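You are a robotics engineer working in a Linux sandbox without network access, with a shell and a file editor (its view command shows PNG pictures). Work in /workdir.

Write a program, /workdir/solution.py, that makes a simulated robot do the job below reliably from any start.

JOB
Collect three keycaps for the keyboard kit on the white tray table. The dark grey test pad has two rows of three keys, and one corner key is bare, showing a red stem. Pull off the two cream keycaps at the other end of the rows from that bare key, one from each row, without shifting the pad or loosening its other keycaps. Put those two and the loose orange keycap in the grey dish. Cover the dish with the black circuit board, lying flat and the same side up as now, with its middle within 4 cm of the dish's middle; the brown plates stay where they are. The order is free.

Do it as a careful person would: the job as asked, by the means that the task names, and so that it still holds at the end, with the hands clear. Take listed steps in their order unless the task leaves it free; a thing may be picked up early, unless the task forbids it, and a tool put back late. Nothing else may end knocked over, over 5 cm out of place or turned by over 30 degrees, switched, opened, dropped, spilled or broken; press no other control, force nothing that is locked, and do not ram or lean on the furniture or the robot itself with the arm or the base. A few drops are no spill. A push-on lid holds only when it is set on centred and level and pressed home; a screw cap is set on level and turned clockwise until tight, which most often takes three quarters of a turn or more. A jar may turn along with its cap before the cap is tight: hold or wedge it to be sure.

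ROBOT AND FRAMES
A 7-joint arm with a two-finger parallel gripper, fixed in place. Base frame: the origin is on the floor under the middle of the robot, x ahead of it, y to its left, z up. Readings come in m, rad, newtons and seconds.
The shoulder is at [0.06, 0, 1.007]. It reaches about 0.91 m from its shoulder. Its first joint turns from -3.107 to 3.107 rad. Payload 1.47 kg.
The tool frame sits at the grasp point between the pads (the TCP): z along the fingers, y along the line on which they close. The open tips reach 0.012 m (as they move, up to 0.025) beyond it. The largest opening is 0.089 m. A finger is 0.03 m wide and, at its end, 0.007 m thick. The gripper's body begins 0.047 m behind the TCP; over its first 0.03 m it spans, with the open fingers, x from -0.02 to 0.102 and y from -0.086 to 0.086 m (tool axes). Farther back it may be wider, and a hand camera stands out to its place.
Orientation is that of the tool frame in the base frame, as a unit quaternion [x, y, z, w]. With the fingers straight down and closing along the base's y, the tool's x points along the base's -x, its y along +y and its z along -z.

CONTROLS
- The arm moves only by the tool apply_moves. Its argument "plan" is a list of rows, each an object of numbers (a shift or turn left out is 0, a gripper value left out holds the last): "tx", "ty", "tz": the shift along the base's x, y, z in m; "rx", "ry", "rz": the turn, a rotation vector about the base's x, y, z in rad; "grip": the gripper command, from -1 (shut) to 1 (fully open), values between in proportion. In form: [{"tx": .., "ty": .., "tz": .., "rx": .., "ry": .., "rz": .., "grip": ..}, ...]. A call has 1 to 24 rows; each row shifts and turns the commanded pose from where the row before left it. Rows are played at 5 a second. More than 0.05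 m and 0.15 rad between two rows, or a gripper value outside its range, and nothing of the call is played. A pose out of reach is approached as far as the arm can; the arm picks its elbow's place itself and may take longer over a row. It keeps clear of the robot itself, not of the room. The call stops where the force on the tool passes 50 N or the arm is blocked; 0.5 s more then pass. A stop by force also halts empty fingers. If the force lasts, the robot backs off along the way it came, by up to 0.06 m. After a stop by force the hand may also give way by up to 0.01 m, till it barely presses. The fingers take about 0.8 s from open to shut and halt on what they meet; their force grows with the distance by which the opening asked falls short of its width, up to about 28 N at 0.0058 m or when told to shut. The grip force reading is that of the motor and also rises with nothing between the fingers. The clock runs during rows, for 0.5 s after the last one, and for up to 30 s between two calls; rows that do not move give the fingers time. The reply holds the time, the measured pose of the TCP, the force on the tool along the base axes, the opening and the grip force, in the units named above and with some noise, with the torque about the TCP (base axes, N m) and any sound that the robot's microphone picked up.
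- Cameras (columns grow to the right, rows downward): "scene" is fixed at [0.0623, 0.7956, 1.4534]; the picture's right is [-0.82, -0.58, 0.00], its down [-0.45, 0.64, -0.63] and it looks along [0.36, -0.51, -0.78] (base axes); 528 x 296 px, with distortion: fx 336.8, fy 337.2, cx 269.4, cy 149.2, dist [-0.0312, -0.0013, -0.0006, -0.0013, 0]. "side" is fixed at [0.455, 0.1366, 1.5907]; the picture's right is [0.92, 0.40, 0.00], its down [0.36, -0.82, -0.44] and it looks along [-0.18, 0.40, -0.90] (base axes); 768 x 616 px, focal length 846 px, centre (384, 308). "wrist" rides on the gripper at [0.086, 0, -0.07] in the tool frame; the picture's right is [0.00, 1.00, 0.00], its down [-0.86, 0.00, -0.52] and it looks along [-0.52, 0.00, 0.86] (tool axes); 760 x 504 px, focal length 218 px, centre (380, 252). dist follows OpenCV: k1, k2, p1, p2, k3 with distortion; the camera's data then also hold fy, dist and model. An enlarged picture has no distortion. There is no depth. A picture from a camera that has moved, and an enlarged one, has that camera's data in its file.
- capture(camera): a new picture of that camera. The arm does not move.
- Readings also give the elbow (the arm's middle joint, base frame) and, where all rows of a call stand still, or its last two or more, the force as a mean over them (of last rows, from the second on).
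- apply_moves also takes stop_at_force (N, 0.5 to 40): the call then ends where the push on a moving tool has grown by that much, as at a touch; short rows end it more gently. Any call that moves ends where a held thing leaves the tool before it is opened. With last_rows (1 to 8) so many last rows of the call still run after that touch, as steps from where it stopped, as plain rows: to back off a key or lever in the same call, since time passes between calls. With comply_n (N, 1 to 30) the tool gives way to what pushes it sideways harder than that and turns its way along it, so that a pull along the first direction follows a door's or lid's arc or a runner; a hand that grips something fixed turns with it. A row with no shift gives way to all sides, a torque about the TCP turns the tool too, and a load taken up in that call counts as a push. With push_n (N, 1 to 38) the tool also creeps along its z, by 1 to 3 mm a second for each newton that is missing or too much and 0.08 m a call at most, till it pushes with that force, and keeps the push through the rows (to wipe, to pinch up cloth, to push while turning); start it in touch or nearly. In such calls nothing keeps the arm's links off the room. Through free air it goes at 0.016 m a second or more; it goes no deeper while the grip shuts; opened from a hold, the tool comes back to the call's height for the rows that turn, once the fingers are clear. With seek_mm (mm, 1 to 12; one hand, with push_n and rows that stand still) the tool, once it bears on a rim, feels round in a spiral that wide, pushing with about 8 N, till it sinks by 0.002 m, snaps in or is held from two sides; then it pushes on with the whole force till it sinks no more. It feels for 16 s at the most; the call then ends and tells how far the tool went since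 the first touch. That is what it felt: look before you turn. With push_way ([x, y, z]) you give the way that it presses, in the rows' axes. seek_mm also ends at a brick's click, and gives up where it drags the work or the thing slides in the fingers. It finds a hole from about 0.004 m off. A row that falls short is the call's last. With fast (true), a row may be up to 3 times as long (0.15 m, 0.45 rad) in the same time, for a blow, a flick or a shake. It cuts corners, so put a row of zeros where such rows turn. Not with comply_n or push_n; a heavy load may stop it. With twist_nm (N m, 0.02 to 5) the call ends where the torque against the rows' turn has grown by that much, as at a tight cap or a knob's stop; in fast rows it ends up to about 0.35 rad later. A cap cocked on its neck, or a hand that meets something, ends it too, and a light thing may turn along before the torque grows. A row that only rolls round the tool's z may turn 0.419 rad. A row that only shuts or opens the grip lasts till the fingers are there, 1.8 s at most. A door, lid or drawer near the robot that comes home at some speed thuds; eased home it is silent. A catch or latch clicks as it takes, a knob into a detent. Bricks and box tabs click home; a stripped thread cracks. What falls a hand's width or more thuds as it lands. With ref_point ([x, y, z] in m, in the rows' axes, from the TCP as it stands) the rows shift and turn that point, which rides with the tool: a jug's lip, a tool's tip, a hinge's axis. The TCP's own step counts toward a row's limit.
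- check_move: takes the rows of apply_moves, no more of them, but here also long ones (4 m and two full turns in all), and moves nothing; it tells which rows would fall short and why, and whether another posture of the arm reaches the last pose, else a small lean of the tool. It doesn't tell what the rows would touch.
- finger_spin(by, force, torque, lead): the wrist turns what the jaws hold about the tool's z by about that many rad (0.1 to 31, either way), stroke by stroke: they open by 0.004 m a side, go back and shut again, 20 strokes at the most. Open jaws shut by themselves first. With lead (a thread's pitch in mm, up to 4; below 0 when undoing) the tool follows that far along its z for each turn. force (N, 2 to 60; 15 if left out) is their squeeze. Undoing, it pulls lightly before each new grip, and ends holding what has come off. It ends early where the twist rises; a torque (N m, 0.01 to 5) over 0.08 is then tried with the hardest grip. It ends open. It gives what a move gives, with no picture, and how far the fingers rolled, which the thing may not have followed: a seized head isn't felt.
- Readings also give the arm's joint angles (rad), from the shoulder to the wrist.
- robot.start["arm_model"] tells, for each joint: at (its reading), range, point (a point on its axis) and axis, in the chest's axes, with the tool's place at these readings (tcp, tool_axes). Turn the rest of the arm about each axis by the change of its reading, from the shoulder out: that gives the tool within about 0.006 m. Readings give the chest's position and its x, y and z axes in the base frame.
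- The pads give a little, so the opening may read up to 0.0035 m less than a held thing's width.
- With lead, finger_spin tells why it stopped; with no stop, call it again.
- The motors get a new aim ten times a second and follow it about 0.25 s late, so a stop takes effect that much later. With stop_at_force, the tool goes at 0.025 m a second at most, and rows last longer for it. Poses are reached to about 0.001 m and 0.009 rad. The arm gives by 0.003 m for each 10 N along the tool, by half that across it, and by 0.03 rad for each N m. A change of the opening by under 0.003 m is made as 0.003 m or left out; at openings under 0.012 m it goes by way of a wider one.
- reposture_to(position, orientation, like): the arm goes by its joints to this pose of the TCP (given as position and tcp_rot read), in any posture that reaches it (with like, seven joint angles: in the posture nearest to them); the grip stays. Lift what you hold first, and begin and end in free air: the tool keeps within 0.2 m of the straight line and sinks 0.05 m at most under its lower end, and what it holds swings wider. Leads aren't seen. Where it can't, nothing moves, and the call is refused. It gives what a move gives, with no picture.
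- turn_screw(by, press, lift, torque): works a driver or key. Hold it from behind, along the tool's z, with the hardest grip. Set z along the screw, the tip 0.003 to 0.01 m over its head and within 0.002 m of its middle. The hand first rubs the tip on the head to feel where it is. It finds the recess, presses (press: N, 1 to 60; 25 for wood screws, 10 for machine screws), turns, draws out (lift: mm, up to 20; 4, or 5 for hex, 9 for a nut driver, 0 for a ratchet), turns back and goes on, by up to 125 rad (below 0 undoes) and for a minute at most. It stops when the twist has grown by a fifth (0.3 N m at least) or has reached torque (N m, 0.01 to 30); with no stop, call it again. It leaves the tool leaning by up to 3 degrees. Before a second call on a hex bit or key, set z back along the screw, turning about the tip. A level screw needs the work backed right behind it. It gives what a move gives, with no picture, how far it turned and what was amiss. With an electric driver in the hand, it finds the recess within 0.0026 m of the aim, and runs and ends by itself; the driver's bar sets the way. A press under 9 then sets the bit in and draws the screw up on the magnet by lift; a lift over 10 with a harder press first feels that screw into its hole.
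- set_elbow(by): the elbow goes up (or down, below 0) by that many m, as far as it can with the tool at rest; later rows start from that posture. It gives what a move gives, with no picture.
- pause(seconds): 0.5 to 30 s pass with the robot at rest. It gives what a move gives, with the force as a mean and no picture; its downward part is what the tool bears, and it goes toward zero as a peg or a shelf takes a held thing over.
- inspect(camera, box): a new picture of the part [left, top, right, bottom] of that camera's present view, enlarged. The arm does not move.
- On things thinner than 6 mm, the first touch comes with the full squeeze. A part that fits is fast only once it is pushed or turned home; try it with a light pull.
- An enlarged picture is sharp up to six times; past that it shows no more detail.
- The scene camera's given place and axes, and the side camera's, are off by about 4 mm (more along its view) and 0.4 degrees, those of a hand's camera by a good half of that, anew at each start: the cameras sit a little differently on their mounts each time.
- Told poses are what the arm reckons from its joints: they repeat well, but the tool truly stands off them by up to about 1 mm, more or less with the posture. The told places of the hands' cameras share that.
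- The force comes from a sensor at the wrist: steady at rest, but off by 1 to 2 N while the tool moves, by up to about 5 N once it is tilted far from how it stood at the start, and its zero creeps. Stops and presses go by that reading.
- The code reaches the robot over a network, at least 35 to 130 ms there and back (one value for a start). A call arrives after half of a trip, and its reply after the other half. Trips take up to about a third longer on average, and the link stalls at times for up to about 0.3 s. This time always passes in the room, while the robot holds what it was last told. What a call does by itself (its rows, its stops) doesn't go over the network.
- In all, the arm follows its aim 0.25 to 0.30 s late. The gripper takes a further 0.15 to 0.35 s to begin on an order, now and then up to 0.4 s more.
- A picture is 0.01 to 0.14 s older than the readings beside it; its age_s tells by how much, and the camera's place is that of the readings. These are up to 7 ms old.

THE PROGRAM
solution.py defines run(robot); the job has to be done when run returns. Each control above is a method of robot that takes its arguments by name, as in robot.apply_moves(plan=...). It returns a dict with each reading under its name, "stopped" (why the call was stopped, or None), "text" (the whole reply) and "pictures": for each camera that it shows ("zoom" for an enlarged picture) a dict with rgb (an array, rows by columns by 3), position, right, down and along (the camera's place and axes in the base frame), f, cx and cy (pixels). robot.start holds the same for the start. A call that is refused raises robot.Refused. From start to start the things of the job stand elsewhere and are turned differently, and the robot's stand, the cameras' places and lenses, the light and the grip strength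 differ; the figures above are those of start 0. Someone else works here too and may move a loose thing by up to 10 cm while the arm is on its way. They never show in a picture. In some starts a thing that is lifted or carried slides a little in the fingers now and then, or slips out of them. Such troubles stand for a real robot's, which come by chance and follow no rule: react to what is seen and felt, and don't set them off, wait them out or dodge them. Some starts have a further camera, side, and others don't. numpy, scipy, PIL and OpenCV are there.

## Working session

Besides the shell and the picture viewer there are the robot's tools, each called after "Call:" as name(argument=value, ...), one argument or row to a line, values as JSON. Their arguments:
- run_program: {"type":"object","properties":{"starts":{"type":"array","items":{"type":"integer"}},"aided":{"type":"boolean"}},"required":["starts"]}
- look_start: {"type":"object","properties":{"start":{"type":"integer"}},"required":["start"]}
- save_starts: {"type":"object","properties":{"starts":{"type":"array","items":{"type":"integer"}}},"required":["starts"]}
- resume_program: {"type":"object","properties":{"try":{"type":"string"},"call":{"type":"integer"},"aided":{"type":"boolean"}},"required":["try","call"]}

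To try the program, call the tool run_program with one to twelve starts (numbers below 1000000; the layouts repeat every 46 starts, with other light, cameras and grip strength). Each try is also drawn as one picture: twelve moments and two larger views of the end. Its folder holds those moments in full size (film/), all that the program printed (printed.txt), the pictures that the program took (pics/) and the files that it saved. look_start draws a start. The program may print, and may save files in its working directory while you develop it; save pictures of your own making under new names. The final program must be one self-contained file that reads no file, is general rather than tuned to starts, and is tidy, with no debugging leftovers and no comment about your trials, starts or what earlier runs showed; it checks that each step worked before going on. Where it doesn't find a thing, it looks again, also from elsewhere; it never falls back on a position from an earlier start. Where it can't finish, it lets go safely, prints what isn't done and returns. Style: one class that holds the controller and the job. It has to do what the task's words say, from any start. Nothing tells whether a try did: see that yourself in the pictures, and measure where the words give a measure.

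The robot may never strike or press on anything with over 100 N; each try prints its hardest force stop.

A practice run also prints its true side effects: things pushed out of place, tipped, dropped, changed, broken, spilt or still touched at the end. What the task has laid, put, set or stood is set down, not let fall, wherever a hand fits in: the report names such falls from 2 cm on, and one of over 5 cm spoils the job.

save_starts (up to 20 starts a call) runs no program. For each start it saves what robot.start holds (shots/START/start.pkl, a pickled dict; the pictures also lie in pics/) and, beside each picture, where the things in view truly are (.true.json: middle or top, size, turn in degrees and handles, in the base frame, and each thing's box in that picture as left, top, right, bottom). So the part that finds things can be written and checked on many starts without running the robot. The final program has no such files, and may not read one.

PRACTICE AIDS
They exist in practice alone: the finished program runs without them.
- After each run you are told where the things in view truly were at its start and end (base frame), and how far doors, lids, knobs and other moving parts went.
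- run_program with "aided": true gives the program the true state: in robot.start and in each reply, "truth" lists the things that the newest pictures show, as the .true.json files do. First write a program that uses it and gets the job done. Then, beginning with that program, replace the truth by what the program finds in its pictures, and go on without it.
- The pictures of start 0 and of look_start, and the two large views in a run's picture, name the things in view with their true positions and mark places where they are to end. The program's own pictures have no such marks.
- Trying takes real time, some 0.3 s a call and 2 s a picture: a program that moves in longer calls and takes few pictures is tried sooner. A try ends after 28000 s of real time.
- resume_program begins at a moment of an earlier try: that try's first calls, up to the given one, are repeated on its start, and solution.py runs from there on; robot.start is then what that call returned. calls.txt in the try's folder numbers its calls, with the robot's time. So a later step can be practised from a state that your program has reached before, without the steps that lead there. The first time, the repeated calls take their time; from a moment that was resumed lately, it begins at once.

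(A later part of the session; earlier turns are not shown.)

```bash
cd /workdir; sed -n 331,700p dev/sol.py
```

```text
        return (cv2.remap(image, pixels, None, cv2.INTER_LINEAR, borderMode=cv2.BORDER_REPLICATE),
                cv2.remap(view["clear"], pixels, None, cv2.INTER_NEAREST) > 0)

    def hide(self, view, points):
        """Mark the part of a view behind a convex body as not seen."""
        pixels = np.clip(self.project(view, points), -20000, 20000).astype(np.int32)
        cv2.fillConvexPoly(view["clear"], cv2.convexHull(pixels), 0)

    def look(self, point=None, radius=None):
        """A wrist picture, enlarged around a point if one is given, with the hand masked."""
        picture = None
        if point is not None:
            right, down, along = (self.rotation.as_matrix() @ self.mount[1]).T
            camera = dict(self.lens, right=right, down=down, along=along,
                          position=self.position + self.rotation.apply(self.mount[0]))
            box = self.zoom_box(camera, point, radius, self.picture_size)
            if box:
                picture = self.robot.inspect(camera="wrist", box=box)["pictures"]["zoom"]
        picture = picture or self.robot.capture(camera="wrist")["pictures"]["wrist"]
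        view = self.corrected(self.as_view(picture), self.camera_fix)
        inner, tip = self.opening / 2 - 0.004, self.tip_reach(self.opening) + 0.004
        for side in (1, -1):
            finger = [(x, side * y, z) for x in (-0.019, 0.019) for y, z in (
                (inner, tip), (inner + 0.016, tip), (inner, -0.047), (inner + 0.045, -0.03))]
            self.hide(view, self.position + self.rotation.apply(finger))
        body = [(x, y, z) for x, z in ((0.038, -0.047), (-0.02, -0.08)) for y in (-0.3, 0.3)]
        self.hide(view, self.position + self.rotation.apply(body))
        return view

    def zoom_box(self, camera, point, radius, size):
        pixels = self.project(camera, point + self.lifted(self.rounded_box(np.full(2, radius), radius)))
        low, high = np.clip(pixels.min(0), 0, size), np.clip(pixels.max(0), 0, size)
        return [int(value) for value in (*low, *high)] if (high - low).min() > 30 else None

    def fixed_views(self, point, radius):
        """Enlarged pictures of a place from whichever fixed cameras the room has."""
        for name, picture in self.robot.start["pictures"].items():
            if name != "wrist":
                camera = self.as_view(picture)
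                box = self.zoom_box(camera, point, radius, camera["rgb"].shape[1::-1])
                if box:
                    yield self.as_view(self.robot.inspect(camera=name, box=box)["pictures"]["zoom"])

    def view_from_above(self, point, height, radius, axes=None, ahead=0.035):
        """Go over a point and look at it; with the fingers further ahead the view is steeper."""
        axes = self.easiest(point, self.yawed(self.heading) if axes is None else axes)
        self.travel(self.within_reach(point + ahead * axes[:, 0] + height * UP), self.tool(axes))
        return self.look(point, radius)

    def surveys(self):
        """Wide pictures of the tray, each from another place."""
        middle, axes = self.tray
        near = np.sign((self.shoulder() - middle) @ axes[:, 1]) * axes[:, 1]
        axes = self.easiest(middle, axes)
        for across, nearer, height, turn in ((0.02, 0.12, 0.24, 0), (0.12, 0.08, 0.2, 0),
                                             (-0.02, 0.1, 0.24, np.pi), (0, -0.05, 0.18, np.pi / 2)):
            place = self.lifted(middle + across * axes[:, 0] + nearer * near, self.level + height)
            self.travel(self.within_reach(place), self.tool(axes @ self.yawed(turn)))
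            view = self.look()
            if self.spot_tray(view, middle, 0.04):
                self.fit_tray(view)
            yield view

    # ------------------------------------------------------------------ outlines

    def match_outline(self, view, outline, middle, half, spacing, yaws, channel, sign, least_seen=0.75):
        """Search a level square for an outline. Returns its score and pose.

        The sign is 1 for a shape darker than its ground, -1 for a lighter one, and 0 for a thin
        rim that may look either way.
        """
        points, normals = self.along_outline(outline, spacing / 2)
        radius = int(np.linalg.norm(outline, axis=1).max() / spacing) + 2
        places = self.grid(middle, half + radius * spacing, spacing)
        image, seen = self.sample(view, places)
        shade = gaussian_filter(np.log(image[..., channel] + 10), 0.7 if sign else 0.3)
        slope = (cv2.Sobel(shade, -1, 1, 0) + 1j * cv2.Sobel(shade, -1, 0, 1)) / 8
        seen = cv2.erode(seen.astype(np.float32), np.ones((5, 5), np.uint8))
        if sign:
            slope = sign * seen * slope / np.hypot(np.abs(slope), 0.1)
        else:
            sharp = slope * seen - gaussian_filter(slope * seen, 1.5)
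            slope = seen * gaussian_filter(sharp ** 2, 0.8) / (gaussian_filter(np.abs(sharp) ** 2, 0.8) + 0.0002)
        fields = [slope.real.astype(np.float32), slope.imag.astype(np.float32), seen]
        best = (-1.0, None)
        for yaw in yaws:
            axes = self.yawed(yaw)
            columns, rows = (np.round(points @ axes[:2, :2].T / spacing).astype(int) + radius).T
            facing = (normals @ [1, 1j] * np.exp(1j * yaw)) ** (1 if sign else 2)
            sums = []
            for field, weights in zip(fields, (facing.real, facing.imag, 1.0)):
                kernel = np.zeros((2 * radius + 1,) * 2, np.float32)
                np.add.at(kernel, (rows, columns), weights / len(points))
                sums.append(cv2.matchTemplate(field, kernel, cv2.TM_CCORR))
            scores = (sums[0] + sums[1]) / np.maximum(sums[2], least_seen)
            row, column = np.unravel_index(np.argmax(scores), scores.shape)
            if scores[row, column] > best[0]:
                best = (float(scores[row, column]), (places[row + radius, column + radius], axes))
        return best

    def find_edges(self, view, pose, points, normals, reach, channel, sign, thickness):
        """The sharpest step across an outline near each of its points, as pixels."""
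        middle, axes = pose
        pixel = np.linalg.norm(middle - view["position"]) / view["f"]
        offsets = np.linspace(-reach, reach, 41)
        facing = ((((view["position"] - middle) @ axes)[:2] - points) * normals).sum(1) > 0
        points = np.c_[points, -thickness * facing]
        across = self.lifted(normals)
        image, seen = self.sample(
            view, middle + (points[:, None] + offsets[:, None] * across[:, None]) @ axes.T)
        shade = sign * image[..., channel]
        blur = max(1.0, 0.7 * pixel / (offsets[1] - offsets[0]))
        slope = gaussian_filter1d(shade, blur, axis=1, order=1)
        relative = slope / (gaussian_filter1d(image[..., channel], blur, axis=1) + 10) ** 1.3
        peak = np.argmax((relative * np.exp(-0.5 * (offsets / reach) ** 2))[:, 3:-3], 1) + 3
        index, around = np.arange(len(points)), peak[:, None] + np.arange(-3, 4)
        weights = np.maximum(slope[index[:, None], around], 1e-6) ** 2
        found = points + across * ((weights * offsets[around]).sum(1) / weights.sum(1))[:, None]
        outer, inner = (image[index, np.clip(peak + k, 0, 40), channel] + 10 for k in (8, -8))
        good = seen.all(1) & ((outer / inner) ** sign > 1.2)
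        pixels = self.project(view, middle + found[good] @ axes.T)
        return pixels, points[good], normals[good], seen.all(1).sum()

    def fit_outline(self, views, outline, pose, channel, sign, thickness, freedom):
        """Fit a pose to the edges in views, given how freely it may shift and turn.

        Returns the share of the visible outline that agrees, and the pose.
        """
        points, normals = self.along_outline(outline, 0.003)
        pixel = np.linalg.norm(pose[0] - views[0]["position"]) / views[0]["f"]
        for reach in np.maximum([0.008, 0.004, 0.002, 0.002], 2.5 * pixel):
            edges = [self.find_edges(view, pose, points, normals, reach, channel, sign, thickness)
                     for view in views]
            if sum(len(edge[0]) for edge in edges) < 20:
                return 0.0, pose

            def moved(change):
                return pose[0] + change[:3], Rotation.from_rotvec(change[3:]).as_matrix() @ pose[1]

            def misfit(change):
                middle, axes = moved(change)
                gaps = []
                for view, (pixels, model, across, _) in zip(views, edges):
                    planes = (middle + model[:, 2:] * axes[:, 2], axes)
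                    gaps.append(((self.onto_plane(view, pixels, planes) - model[:, :2]) * across).sum(1))
                return np.r_[np.concatenate(gaps) / (0.15 * reach), change / freedom]

            fit = least_squares(misfit, np.zeros(6), loss="cauchy", x_scale=[0.001] * 3 + [0.01] * 3)
            pose = moved(fit.x)
        return (np.abs(fit.fun[:-6]) < 2.5).sum() / sum(edge[3] for edge in edges), pose

    # ------------------------------------------------------ tray, board and dish

    def spot_board(self, view, middle, half, spacing, heights, yaws=np.radians(np.arange(0, 360, 4))):
        """The board's rough pose in a view, searched at several heights, and its score."""
        return max((self.match_outline(view, BOARD_OUTLINE, self.lifted(middle, height), half, spacing,
                                       yaws, 0, 1, 0.5 if self.dish else 0.75)
                    for height in heights), key=lambda match: match[0])

    def fit_board(self, views, pose, may_tilt=False):
        tilt = 1.0 if may_tilt else 1e-5
        return self.fit_outline(views, BOARD_OUTLINE, pose, 0, 1, BOARD_THICKNESS,
                                np.array([1, 1, 0.05, tilt, tilt, 1]))

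    def board_sightings(self):
        """Places that may hold the board: first by the start pictures, then all round."""
        heights = self.position[2] - np.array([0.31, 0.25, 0.19])
        matches = [self.spot_board(self.as_view(picture), self.shoulder(), 0.8, 0.005, heights)
                   for picture in self.robot.start["pictures"].values()]
        for score, pose in sorted(matches, key=lambda match: -match[0]):
            if score > 0.65:
                yield pose[0]
        start = np.arctan2(*(self.position - self.shoulder())[1::-1])
        for turn in (0, 0.6, 1.2, 0.3, -0.6, -1.2):
            yield self.lifted(self.shoulder() + 0.45 * self.yawed(start + turn)[:, 0], heights[1])

    def find_tray(self):
        """Find the board, and from it the tray and the height of its floor."""
        height = self.position[2]
        for place in self.board_sightings():
            self.move(self.within_reach(self.lifted(place, height)))
            view = self.look()
            score, pose = self.spot_board(view, place, 0.25, 0.004, place[2] + np.arange(-0.06, 0.07, 0.02))
            if score < 0.7:
                continue
            close = self.look(pose[0], 0.13)
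            for _ in range(2):
                agreement, pose = self.fit_board([close], pose)
            if agreement < 0.7:
                continue
            self.board = self.plates = pose
            self.level = pose[0][2] - BOARD_HEIGHT
            if self.spot_tray(view, pose[0], 0.2):
                return True
        return False

    def spot_tray(self, view, middle, half):
        outline = self.rounded_box(TRAY_HALF, 0.012)
        score, pose = self.match_outline(view, outline, self.lifted(middle, self.level + TRAY_RIM_HEIGHT),
                                         half, 0.004, np.radians(np.arange(0, 180, 2)), 2, -1, 0.6)
        if score > 0.45:
            self.tray = pose
        return score > 0.45

    def fit_tray(self, view):
        """Set the tray's rim right where a view shows it."""
        agreement, pose = self.fit_outline([view], self.rounded_box(TRAY_HALF, 0.012), self.tray, 2, -1, 0.0,
                                           np.array([0.003, 0.003, 1e-6, 1e-5, 1e-5, 0.002]))
        if agreement > 0.5:
            self.tray = pose

    def masked(self, view, *bodies):
        """A copy of a view in which the pad and any further convex bodies count as not seen."""
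        view = dict(view, clear=view["clear"].copy())
        if self.pad:
            middle, axes = self.pad_case()
            corners = self.rounded_box(PAD_HALF + 0.003, 0.004)
            bodies += (middle + np.vstack([self.lifted(corners, z) for z in (0, -PAD_HEIGHT)]) @ axes.T,)
        for body in bodies:
            self.hide(view, body)
        return view

    def board_body(self, pose):
        return pose[0] + self.lifted(BOARD_OUTLINE * [1.03, 1.08]) @ pose[1].T

    def beside_dish(self, view):
        """A view without the dish, whose shade is as dark as the board."""
        if self.dish is None:
            return view
        rim = self.dish_rim(self.dish)
        return self.masked(view, np.vstack([rim + 0.002 * UP, rim - DISH_HEIGHT * UP]))

    def spot_dish(self, view, middle, half, least_seen=0.75, yaws=np.radians(np.arange(0, 180, 3))):
        """The score and the pose of the dish's rim near a place in a view."""
        return self.match_outline(
            self.masked(view, self.board_body(self.board)), self.rounded_box(DISH_HALF, 0.01),
            self.lifted(middle, self.level + DISH_HEIGHT), half, 0.0015, yaws, 1, 0, least_seen)

    def dish_rim(self, pose):
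        return pose[0] + self.lifted(self.along_outline(self.rounded_box(DISH_HALF, 0.01), 0.005)[0]) @ pose[1].T

    def dish_fits(self, pose):
        """Whether the dish could stand at a pose."""
        return self.clearance(self.dish_rim(pose), self.level, dish=False).min() > -0.008

    def track_dish(self, views, reach=0.13):
        """Follow the dish into the first of some views that shows it.

        Returns how far it lies from where it was last seen, or None if none does.
        """
        middle, axes = self.dish
        for view in views:
            score, pose = self.spot_dish(view, middle, 0.009, 0.45, self.yaw_of(axes) + np.radians(np.arange(-6, 7, 2)))
            if score < 0.85 and reach:
                other_score, other = self.spot_dish(view, middle, reach, 0.6)
                if other_score > max(score + 0.05, 0.7) and self.dish_fits(other):
                    score, pose = other_score, other
            if score > 0.62:
                turn = self.wrap(self.yaw_of(pose[1]) - self.yaw_of(axes), np.pi)
                self.dish = pose[0], axes @ self.yawed(turn)
                return np.linalg.norm(pose[0] - middle) + 0.05 * abs(turn)
        return None

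    def dish_shows_under_board(self):
        middle, axes = self.dish
        return self.spot_dish(self.look(middle, 0.1), middle, 0.006, 0.2,
                              self.yaw_of(axes) + np.radians([-3, 0, 3]))[0] > 0.75

    def views_of_dish(self):
        """Pictures that need no move, as when something is held."""
        yield self.look()
        yield from self.fixed_views(self.dish[0], 0.2)

    def dish_sightings(self):
        """Places that may hold the dish: the last one, then those that wide pictures suggest."""
        if self.dish:
            yield self.dish
        for view in self.surveys():
            score, pose = self.spot_dish(view, self.tray[0], 0.2)
            if score > 0.6 and self.dish_fits(pose):
                yield pose

    def find_dish(self):
        """Find the dish with a free hand and see what it holds. Returns whether it was found."""
        self.set_opening(0.06)
        for self.dish in self.dish_sightings():
            for _ in range(3):
                view = self.view_from_above(self.dish[0], 0.09, 0.085, ahead=0.055)
                drift = self.track_dish([view])
                if drift is None:
                    break
                if drift < 0.015:
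                    middle, axes = self.dish
                    self.dish_home = middle if self.dish_home is None else self.dish_home
                    self.in_dish = [((centre - middle) @ axes, axes.T @ turn)
                                    for _, centre, turn in self.spot_caps(view, middle, 0.06, self.lies_in_dish, 0.56)]
                    return True
        return False

    def lies_in_dish(self, place):
        return self.box_distance(place, self.dish, DISH_HALF) < -0.008

    def caps_in_dish(self):
        middle, axes = self.dish
        return [(middle + axes @ centre, axes @ turn) for centre, turn in self.in_dish]

    def plan_nudge(self, points, margin):
        """The shortest push that takes the dish clear of some points: its length and its axes (y)."""
        middle, frame = self.dish
        room = min(self.clearance(self.dish_rim(self.dish), self.level, dish=False).min(), 0.002) - 0.001
        for distance in np.arange(0.006, 0.036, 0.002):
            for axes in (frame @ self.yawed(quarter * np.pi / 2) for quarter in range(4)):
                pose = middle + distance * axes[:, 1], frame
                if (self.box_distance(points, pose, DISH_HALF).min() > margin + 0.002
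                        and self.overreach(pose[0] + 0.04 * axes[:, 1] + 0.035 * UP, margin=0.003) < 0
                        and self.clearance(self.dish_rim(pose), self.level, dish=False).min() > room
                        and np.linalg.norm(pose[0] - self.dish_home) < max(
                            0.035, np.linalg.norm(middle - self.dish_home) + 0.02)):
                    return distance, axes
        return None

    def make_room(self, points, margin):
        """Ease the dish aside from within if it stands where the fingers have to go.

        Returns whether it did so.
        """
        plan = self.box_distance(points, self.dish, DISH_HALF).min() < margin and self.plan_nudge(points, margin)
        if not plan:
            return False
        distance, axes = plan
        wall = np.abs(axes[:, 1] @ self.dish[1][:, :2]) @ DISH_HALF
        caps = [cap[0] for cap in self.caps_in_dish()]
        start = max((self.dish[0] + (wall - 0.016) * axes[:, 1] + offset * axes[:, 0] - 0.006 * UP
                     for offset in (0, -0.006, 0.006, -0.012, 0.012)), key=lambda place: min(
            self.clearance(place + self.finger_prints(0) @ axes.T, self.level + DISH_FLOOR, caps).min(), 0.001))
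        start = start + self.tip_reach(0) * UP
        self.set_opening(0)
        if (self.travel(start + 0.015 * UP, self.tool(self.easiest(start, axes)))
                and not self.feel(-UP, self.position[2] - start[2], 0.0015, 2.0)):
            self.feel(axes[:, 1], distance + 0.016 - FINGER_THICKNESS - 0.002, 0.003)
            self.move(self.position - 0.004 * axes[:, 1], tolerance=0.002)
        self.move(self.position + 0.03 * UP, step=0.01)
        self.find_dish()
        return True

    # ------------------------------------------------------------------- the pad

    @staticmethod
    def redness(image):
        red, green, blue = np.moveaxis(np.log(image + 6), -1, 0)
        return red - np.maximum(green, blue) - 0.8 * np.abs(green - blue)

    def spot_pad(self, view):
        """The pad's rough pose in a wide view, from a red stem beside light caps on a dark case."""
        spacing = 0.001
        places = self.grid(self.lifted(self.tray[0], self.level + PAD_HEIGHT + KEY_HEIGHT), 0.28, spacing)
        image, seen = self.sample(view, places)
        seen &= self.box_distance(places, self.tray, TRAY_HALF) < 0.02
        red = cv2.GaussianBlur(self.redness(image), (0, 0), 1.2) * seen
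        shade = np.log(cv2.blur(image.mean(2), (7, 7)) + 10)
        case = np.array([(x, y) for x in np.arange(-0.03, 0.031, 0.01) for y in (0.028, 0.058)]
                        + [(x, y) for x in (-0.036, 0.036) for y in np.arange(-0.01, 0.03, 0.01)])
        turns = np.array([self.yawed(yaw) for yaw in np.radians(np.arange(0, 360, 3))])
        layout = np.einsum("aij,nj->ani", turns[:, :2, :2], np.vstack([OTHER_KEYS, case]) - BARE_KEY)
        best = (1.0, None)
        for row, column in np.argwhere((red == cv2.dilate(red, np.ones((9, 9)))) & (red > 0.25)):
            for nudge in self.grid(np.zeros(3), 0.002, 0.002).reshape(-1, 3):
                index = np.round((layout + nudge[:2]) / spacing).astype(int) + (column, row)
                index = np.clip(index, 0, len(shade) - 1)
                caps, dark = np.split(shade[index[..., 1], index[..., 0]], [len(OTHER_KEYS)], 1)
```

```bash
cd /workdir; sed -n 701,1080p dev/sol.py
```

```text
                scores = ((caps.min(1) + caps.mean(1)) / 2 - np.percentile(dark, 90, axis=1)
                          + min(red[row, column], 0.5))
                if scores.max() > best[0]:
                    axes = turns[np.argmax(scores)]
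                    best = (scores.max(), (places[row, column] + nudge - axes @ self.lifted(BARE_KEY), axes))
        return best[1]

    def find_legends(self, view):
        """The pixels of the digits that a view shows on the pad, and their keys."""
        spacing = 0.00015
        places = self.grid(self.pad[0], 0.042, spacing, self.pad[1])
        image, seen = self.sample(view, places)
        shade = cv2.GaussianBlur(image.mean(2), (0, 0), 1.0)
        paper = cv2.morphologyEx(shade, cv2.MORPH_CLOSE, cv2.getStructuringElement(cv2.MORPH_ELLIPSE, (17, 17)))
        ink = 1 - shade / (paper + 1)
        count, labels, stats, _ = cv2.connectedComponentsWithStats((ink > 0.22).astype(np.uint8))
        light, digits = np.percentile(paper, 90), []
        for label in range(1, count):
            width, height = stats[label, 2:4] * spacing
            if 0.0025 < width < 0.008 and 0.0045 < height < 0.009 and stats[label, 4] * spacing ** 2 > 4e-6:
                blot = cv2.dilate((labels == label).astype(np.uint8), np.ones((5, 5), np.uint8)) > 0
                ground = paper[blot]
                if ground.min() > 0.6 * ground.max() and ground.mean() > 0.45 * light and seen[blot].all():
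                    digits.append(np.average(places[blot], 0, np.maximum(ink[blot] - 0.08, 0)))
        keys = np.vstack([END_KEYS, OTHER_KEYS])
        offsets = ((np.reshape(digits, (-1, 3)) - self.pad[0]) @ self.pad[1])[:, None, :2] - keys
        pairs = max((np.argwhere(np.linalg.norm(offsets - shift, axis=2) < 0.003)
                     for shift in offsets.reshape(-1, 2) if np.linalg.norm(shift) < KEY_PITCH / 2),
                    key=len, default=np.zeros((0, 2), int))
        if not self.pad_is_whole:
            pairs = pairs[pairs[:, 1] >= len(END_KEYS)]
        return self.project(view, np.reshape(digits, (-1, 3))[pairs[:, 0]]), keys[pairs[:, 1]]

    def fit_pad(self, sightings):
        """Fit the pad's pose together with the wrist camera's true place on its mount.

        Returns the usual misfit of the digits, the pose and the change to the camera.
        """
        def moved(change):
            return self.pad[0] + change[6:9], Rotation.from_rotvec(change[9:]).as_matrix() @ self.pad[1]

        def misfit(change):
            gaps = [self.onto_plane(self.corrected(view, change[:6]), pixels, moved(change)) - keys
                    for view, pixels, keys in sightings]
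            return np.r_[np.vstack(gaps).ravel() / 0.0002,
                         (self.camera_fix + change[:6]) / ([0.002] * 3 + [0.004] * 3)]

        fit = least_squares(misfit, np.zeros(12), x_scale=0.001)
        fit = least_squares(misfit, fit.x, x_scale=0.001, loss="cauchy", f_scale=1.5)
        return 0.0002 * np.median(np.abs(fit.fun[:-6])), moved(fit.x), fit.x[:6]

    def measure_pad(self):
        """Look at the keys from three sides; this also calibrates the wrist camera."""
        middle, yaw = self.pad[0], self.yaw_of(self.pad[1])
        side = min((1, -1), key=lambda side: self.wrist_turn(middle, yaw)[1]
                   + 9 * self.crosses_stop(middle, yaw, side * np.pi))
        sightings = []
        for turn, height in ((0, 0.12), (0, 0.06), (np.pi / 2, 0.06), (np.pi, 0.06)):
            self.travel(self.within_reach(middle + height * UP), self.tool(self.yawed(yaw + side * turn)))
            view = self.look(middle, 0.05)
            pixels, keys = self.find_legends(view)
            if len(keys) >= 3:
                sightings.append((view, pixels, keys))
        if len(sightings) < 3:
            return False
        misfit, pose, change = self.fit_pad(sightings)
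        if misfit > 0.0004:
            return False
        self.camera_fix = self.camera_fix + change
        # No picture tells how high the camera sits on the hand, but a touch of the case does.
        error = self.feel_height(pose[0] + pose[1] @ (-0.012, 0.034, -KEY_HEIGHT), pose[1])
        self.pad = pose[0] + error * UP, pose[1]
        self.camera_fix[:3] -= error * self.mount[1][2]
        return True

    def crosses_stop(self, position, heading, turn):
        """Whether the last joint would meet its stop in a turn that starts at a heading."""
        joint = self.wrap(np.arctan2(*(position - self.shoulder())[1::-1]) - heading - np.pi)
        return abs(joint - turn) > np.pi

    def track_pad(self, view, least):
        """Follow a small shift of the pad in a close view. Returns whether it is still there."""
        pixels, keys = self.find_legends(view)
        if len(keys) < least:
            return False
        shifts = self.onto_plane(view, pixels, self.pad) - keys
        shift = np.median(shifts, axis=0)
        if np.linalg.norm(shift) > 0.005 or np.median(np.linalg.norm(shifts - shift, axis=1)) > 0.0008:
            return False
        self.pad = self.pad[0] + self.pad[1] @ self.lifted(shift), self.pad[1]
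        return True

    def find_pad(self):
        """Find and measure the pad. Returns a close view of its keys, or None."""
        self.set_opening(0.06)
        if self.pad:
            view = self.view_from_above(self.pad[0], 0.08, 0.05, self.pad[1])
            if self.track_pad(view, 3):
                return view
        for wide in self.surveys():
            self.pad = self.spot_pad(wide)
            if self.pad and self.measure_pad():
                return self.view_from_above(self.pad[0], 0.08, 0.05, self.pad[1])
        self.pad = None
        return None

    def capped_ends(self, view):
        """The end keys whose red stems do not show."""
        def red_area(key):
            stem = self.pad[0] + self.pad[1] @ self.lifted(key, -0.006)
            image, _ = self.sample(view, self.grid(stem, 0.007, 0.0005, self.pad[1]))
            return (self.redness(image) > 0.35).sum() * 0.0005 ** 2

        return [key for key in END_KEYS if red_area(key) < 0.3 * red_area(BARE_KEY)]

    def pad_point(self, key, height=0.0):
        return self.pad[0] + self.pad[1] @ self.lifted(key, height)

    def lower_to_keys(self, key, offset, axes, opening):
        """Bring the open fingertips to just short of a place by a key, correcting by the digits.

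        Returns that place, or None if the way was not free.
        """
        def short_of(distance):
            return self.pad_point(key) + offset + (distance + self.tip_reach(opening)) * axes[:, 2]

        axes = min((axes, axes @ self.yawed(np.pi)), key=lambda choice: (
            self.wrist_turn(self.pad[0], self.yaw_of(choice))[1] + 5 * (choice[:, 0] @ self.pad[1][:, 0] > 0)))
        depth = -offset @ axes[:, 2]
        self.set_opening(opening)
        if (self.move(short_of(depth + 0.02), self.tool(axes), 0.02, 0.0015)
                and self.track_pad(self.look(self.pad[0], 0.045), 1)
                and self.move(short_of(depth + 0.005), self.tool(axes), 0.008, 0.0007, guarded=True)):
            self.free_force = self.force()
            return self.pad_point(key) + offset
        return None

    def back_off(self):
        self.move(self.position - 0.025 * self.rotation.apply(UP), step=0.008)

    def loosen_caps(self):
        """Spring the end caps from their stems and leave them resting there.

        The pad is lighter than a straight pull. A squeeze across both rows puts no load on it, and
        the fingers then lever the caps past their catch while their heels hold the case down.
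        """
        along, across, normal = self.pad[1].T
        offset = -0.008 * along - KEY_HEIGHT * normal
        if self.make_room(self.pad_point(END_KEYS.mean(0)) + offset + self.finger_prints(0.043) @ self.pad[1].T, 0.003):
            return
        spot = self.lower_to_keys(END_KEYS.mean(0), offset, self.pad[1], 0.043)
        if spot is not None and self.touch_down(spot, normal, 0.003) < 0.003:
            self.pad_is_whole = False
            self.set_opening(0.027)
            heel = self.tips - FINGER_WIDTH / 2 * along
            self.play([self.row(-0.0013 * normal)] * 3)
            self.pivot(heel, -np.radians(3.5) * across, np.zeros(3), 3)
            self.set_opening(0.043)
        self.back_off()

    def leaning_axes(self, key, lean):
        """The pad's axes, tipped away from the other row."""
        return Rotation.from_rotvec(-np.sign(key[1]) * lean * self.pad[1][:, 0]).as_matrix() @ self.pad[1]

    def choose_key(self, failed):
        """The end key that a leaning hand gets at best."""
        def cost(key):
            top, axes = self.pad_point(key), self.leaning_axes(key, LEAN)
            finger = top + np.array([(x, 0.022 * np.sign(key[1]), 0) for x in (0.008, -0.022)]) @ self.pad[1].T
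            return (1000 * max(self.overreach(top + 0.05 * axes[:, 2], -axes[:, 2]), 0)
                    + 300 * max(0.004 - self.box_distance(finger, self.dish, DISH_HALF).min(), 0)
                    + sum(0.8 for old in failed if (old == key).all()) + 0.5 * (key[1] < 0))

        return min(self.capped, key=cost)

    def pinch_cap(self, key, crowded):
        """Pinch a cap that rests on its stem. Returns whether it is held.

        Beside the other cap the hand has to lean, so that one finger gets past the top edge while
        the other, standing on the case, gets below the skirt.
        """
        along, _, normal = self.pad[1].T
        lean, opening = LEAN * crowded, 0.023
        axes = self.leaning_axes(key, lean)
        offset = LOOSE_RISE * normal - 0.008 * along
        if crowded:
            middle = (CAP_WIDTH - CAP_TOP_WIDTH) / 4 * np.cos(lean) + CAP_HEIGHT / 2 * np.sin(lean)
            depth = (KEY_HEIGHT + LOOSE_RISE - (middle + opening / 2 + FINGER_THICKNESS) * np.sin(lean)) / np.cos(lean)
            offset += np.sign(key[1]) * (middle - 0.0004) * axes[:, 1] - depth * axes[:, 2]
        else:
            offset -= 0.007 * normal
        spot = self.lower_to_keys(key, offset, axes, opening)
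        if spot is None:
            return False
        if crowded:
            if not -0.004 < self.touch_down(spot, axes[:, 2]) < 0.003:
                return False
            self.play([self.row(-0.0008 * axes[:, 2])])
        elif self.feel(-normal, (self.tips - spot) @ normal, 0.001):
            return False
        self.set_opening(0.011)
        return 0.0135 < self.opening < 0.0205

    def draw_cap_off(self):
        """Lift the pinched cap along its stem. Returns whether it hangs free of the pad."""
        normal, start = self.pad[1][:, 2], self.position
        for rise in (0.003, 0.003):
            self.play([self.row(rise / 2 * normal)] * 2)
            if not self.holding:
                return False
            if (self.force() - self.free_force) @ normal < -0.9:
                self.move(start, step=0.002, tolerance=0.001)
                self.loose_caps = min(self.loose_caps, 1)
                return False
        return True

    def pull_cap(self, key, crowded):
        """Take a loosened cap. Returns whether it hangs in the upright hand, clear of the keys."""
        if not (self.pinch_cap(key, crowded) and self.draw_cap_off()):
            if self.holding:
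                self.set_opening(0.023)
            self.back_off()
            return False
        self.move(self.position + (self.carry_height() - self.tips[2]) * UP - 0.012 * self.pad[1][:, 0], step=0.005)
        if self.holding:
            self.move(self.lifted(self.tips, self.carry_height() + self.tip_reach(self.opening)),
                      self.tool(self.yawed(self.heading)), step=0.02)
        return self.holding

    def carry_height(self):
        """A height for the fingertips that lets a held cap just clear the keys."""
        if self.pad is None:
            return self.level + PAD_HEIGHT + KEY_HEIGHT + 0.011
        corners = self.pad[0] + self.lifted(self.rounded_box(KEYS_HALF, 0)) @ self.pad[1].T
        return corners[:, 2].max() + 0.011

    # ---------------------------------------------------------------- loose caps

    @staticmethod
    def orangeness(image):
        red, green, blue = np.moveaxis(np.log(image + 8), -1, 0)
        return np.minimum(red - blue, 3.5 * (red - green)) - 2 * np.maximum(red - green - 0.85, 0)

    def pad_case(self):
        return self.pad[0] + self.pad[1] @ (PAD_MIDDLE - KEY_HEIGHT * UP), self.pad[1]

    def pad_height(self, point, depth):
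        """The height over a place of the plane that lies so far under the key tops."""
        middle, axes = self.pad
        return middle[2] - ((point - middle)[:2] @ axes[:2, 2] + depth) / axes[2, 2]

    def floor_at(self, point):
        """The height of whatever a small thing at this place lies on."""
        if self.dish and self.box_distance(point, self.dish, DISH_HALF) < 0:
            return self.level + DISH_FLOOR
        if self.pad and self.box_distance(point, self.pad, KEYS_HALF) < 0:
            return self.pad_height(point, CAP_HEIGHT)
        if self.pad and self.box_distance(point, self.pad_case(), PAD_HALF) < 0:
            return self.pad_height(point, KEY_HEIGHT)
        if self.box_distance(point, self.plates, PLATES_HALF) < -0.004:
            return self.level + BOARD_HEIGHT
        return self.level

    def clearance(self, points, floor, caps=(), dish=True):
        """The distance of points from everything that stands higher than a floor."""
        things = [(-self.box_distance(points, self.tray, TRAY_HALF - TRAY_RIM_WIDTH), TRAY_RIM_HEIGHT),
                  (self.box_distance(points, self.plates, PLATES_HALF), BOARD_HEIGHT),
                  (np.full(points.shape[:-1], 1.0), np.inf)]
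        if dish and self.dish:
            wall = np.maximum(self.box_distance(points, self.dish, DISH_HALF + 0.001),
                              -self.box_distance(points, self.dish, DISH_HALF - DISH_WALL))
            things.append((wall, DISH_HEIGHT))
        if self.pad:
            case = self.pad_height(points.reshape(-1, 3).mean(0), KEY_HEIGHT) - self.level
            things.append((self.box_distance(points, self.pad_case(), PAD_HALF), np.clip(case, 0.012, 0.03)))
            things += [(self.box_distance(points, (self.pad_point(key), self.pad[1]), CAP_WIDTH / 2), np.inf)
                       for key in [*OTHER_KEYS, *self.capped]]
        things += [(np.linalg.norm(points[..., :2] - cap[:2], axis=-1) - 0.012, np.inf) for cap in caps]
        return np.min([distance for distance, height in things if self.level + height > floor + 0.002], 0)

    def finger_prints(self, opening):
        """Points along the edges of both fingertips, in the frame that tool() takes."""
        return np.array([(x, side * y, 0) for x in np.linspace(-0.5, 0.5, 7) * FINGER_WIDTH for side in (1, -1)
                         for y in (opening / 2, opening / 2 + FINGER_THICKNESS)])

    def spot_orange(self, view):
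        """The orange cap's rough place in a wide view, or None."""
        places = self.grid(self.lifted(self.tray[0], self.level + 0.006), 0.25, 0.001)
        image, seen = self.sample(view, places)
        colour = cv2.blur(self.orangeness(image), (7, 7))
        ring = cv2.getStructuringElement(cv2.MORPH_ELLIPSE, (47, 47)).astype(np.float32)
        ring[7:-7, 7:-7] = 0
        scores = cv2.erode(colour, np.ones((5, 5))) - cv2.filter2D(colour, -1, ring / ring.sum())
        scores *= seen & (self.box_distance(places, self.tray, TRAY_HALF) < -0.008)
        return places[np.unravel_index(np.argmax(scores), scores.shape)] if scores.max() > 0.55 else None

    def edge_field(self, view, places):
        """How sharp an edge a view shows at each place, with twice the angle of its normal."""
        image, seen = self.sample(view, places)
        shade = cv2.GaussianBlur(np.log(image + 10), (0, 0), 0.6)
        shade -= cv2.GaussianBlur(shade, (0, 0), 4)
        slope = (cv2.Sobel(shade, -1, 1, 0) + 1j * cv2.Sobel(shade, -1, 0, 1)) / 8
        power = gaussian_filter((np.abs(slope) ** 2).mean(2), 1.0)
        return (seen * gaussian_filter((slope ** 2).mean(2), 1.0) / (power + 0.008 ** 2)).astype(np.complex64)

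    @staticmethod
    def cap_sketch(corners, eye, height):
        """The starts and ends of a cap's visible edges on a level plane, as complex numbers."""
        flat = (eye + (corners - eye) * (height - eye[2]) / (corners[:, 2:] - eye[2]))[:, :2] @ [1, 1j]
        sides = np.diff(flat[CAP_FACES])
        faces = CAP_FACES[(sides[:, 0].conj() * sides[:, 1]).imag > 0].tolist()
        edges = {tuple(sorted((face[k - 1], face[k]))) for face in faces for k in range(4)}
        return flat[np.array(sorted(edges))].T

    def match_caps(self, view, near, half, stride):
        """For each place of a small square, the cap that best fits the edges: score, centre, axes."""
        floor, spacing = self.floor_at(near), 0.0005
        middle = self.lifted(near, floor + 0.006)
        field = self.edge_field(view, self.grid(middle, half + 0.022, spacing))
        shifts = self.grid(np.zeros(3), half, stride).reshape(-1, 3)
        cells = np.round(shifts[:, :2] / spacing).astype(int) @ (1, len(field)) + field.size // 2
        corners = CAP_CORNERS @ CAP_TURNS.transpose(0, 2, 1)
        centres = self.lifted(near) + (floor - corners[..., 2:].min(1)) * UP
        scores = []
        for body in centres[:, None] + corners:
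            start, end = self.cap_sketch(body, view["position"], middle[2]) - middle[:2] @ [1, 1j]
            points = np.round((start + (end - start) * np.linspace(0.15, 0.85, 7)[:, None]) / spacing)
            index = (points.real + len(field) * points.imag).astype(int)
            along = field.take(cells[:, None, None] + index, mode="clip").mean(1)
            fits = -(along * np.exp(-2j * np.angle(end - start))).real
            scores.append(1 - np.sqrt(np.average((1 - fits) ** 2, 1, np.abs(end - start))))
        # A cap that lies flat is likelier than one that leans or stands on its side.
        scores = np.array(scores) - 0.03 * (np.abs(CAP_TURNS[:, 2, 2:]) < 0.99)
        # The board's tabs and the bare switches have edges much like a cap's.
        scores -= 0.08 * ((self.box_distance(near + shifts, self.plates, PLATES_HALF) < 0)
                          | (self.box_distance(near + shifts, self.pad, KEYS_HALF) < 0))
        return [(score, centres[turn] + shift, CAP_TURNS[turn])
                for score, turn, shift in zip(scores.max(0), scores.argmax(0), shifts)]

    def spot_caps(self, view, middle, half, wanted, least=0.6):
        """The caps that a view shows in a square at wanted places, best first."""
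        matches = []
        for tile in self.grid(middle, half - 0.015, 0.03).reshape(-1, 3):
            if wanted(self.grid(tile, 0.015, 0.005)).any():
                matches += self.match_caps(view, tile, 0.015, 0.0015)
        caps = []
        for match in sorted(matches, key=lambda match: -match[0]):
            if match[0] > least and all(
                    np.linalg.norm((match[1] - cap[1])[:2]) > (0.014 if match[0] > 0.65 else 0.021) for cap in caps):
                caps.append(match)
        return [cap for cap in caps if wanted(cap[1])]

    def lies_astray(self, places):
        """Which places are on the tray but neither in the dish nor on a capped key."""
        keys = [self.pad_point(key)[:2] for key in [*OTHER_KEYS, *self.capped]]
        ends = [self.pad_point(key)[:2] for key in [BARE_KEY, *END_KEYS]]
        return ((self.box_distance(places, self.tray, TRAY_HALF) < -0.004)
                & (self.box_distance(places, self.dish, DISH_HALF) > 0.003)
                & (np.linalg.norm(places[..., None, :2] - keys, axis=-1).min(-1) > 0.009)
                & (np.linalg.norm(places[..., None, :2] - ends, axis=-1).min(-1) > 0.0035))

    def measure_cap(self, view, near, half):
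        """The centre and axes of the cap near a place in a close view, or None."""
        for reach, stride in ((half, 0.0015), (0.0015, 0.0005)):
            score, near, axes = max(self.match_caps(view, near, reach, stride), key=lambda match: match[0])
        return (near, axes) if score > 0.62 else None

    def plan_grasp(self, cap, failed):
        """The grasp nearest to square and centred that leaves room for the fingers."""
        centre, turn = cap
        best = (np.inf,)
        for yaw in np.radians(np.arange(0, 360, 5)):
            axes = self.yawed(yaw)
            opening = np.ptp(CAP_CORNERS @ turn.T @ axes[:, 1]) + 0.008
            effort = 0.3 * self.wrist_turn(centre, yaw)[1] + 12 * np.arccos(min(np.abs(axes[:, 1] @ turn).max(), 1))
            for offset in np.arange(-0.01, 0.0101, 0.002):
                place = centre + offset * axes[:, 0]
                prints = place + self.finger_prints(opening) @ axes.T
                room = self.clearance(prints, centre[2] - 0.003, dish=False).min()
                beside_dish = self.box_distance(prints, self.dish, DISH_HALF).min()
```

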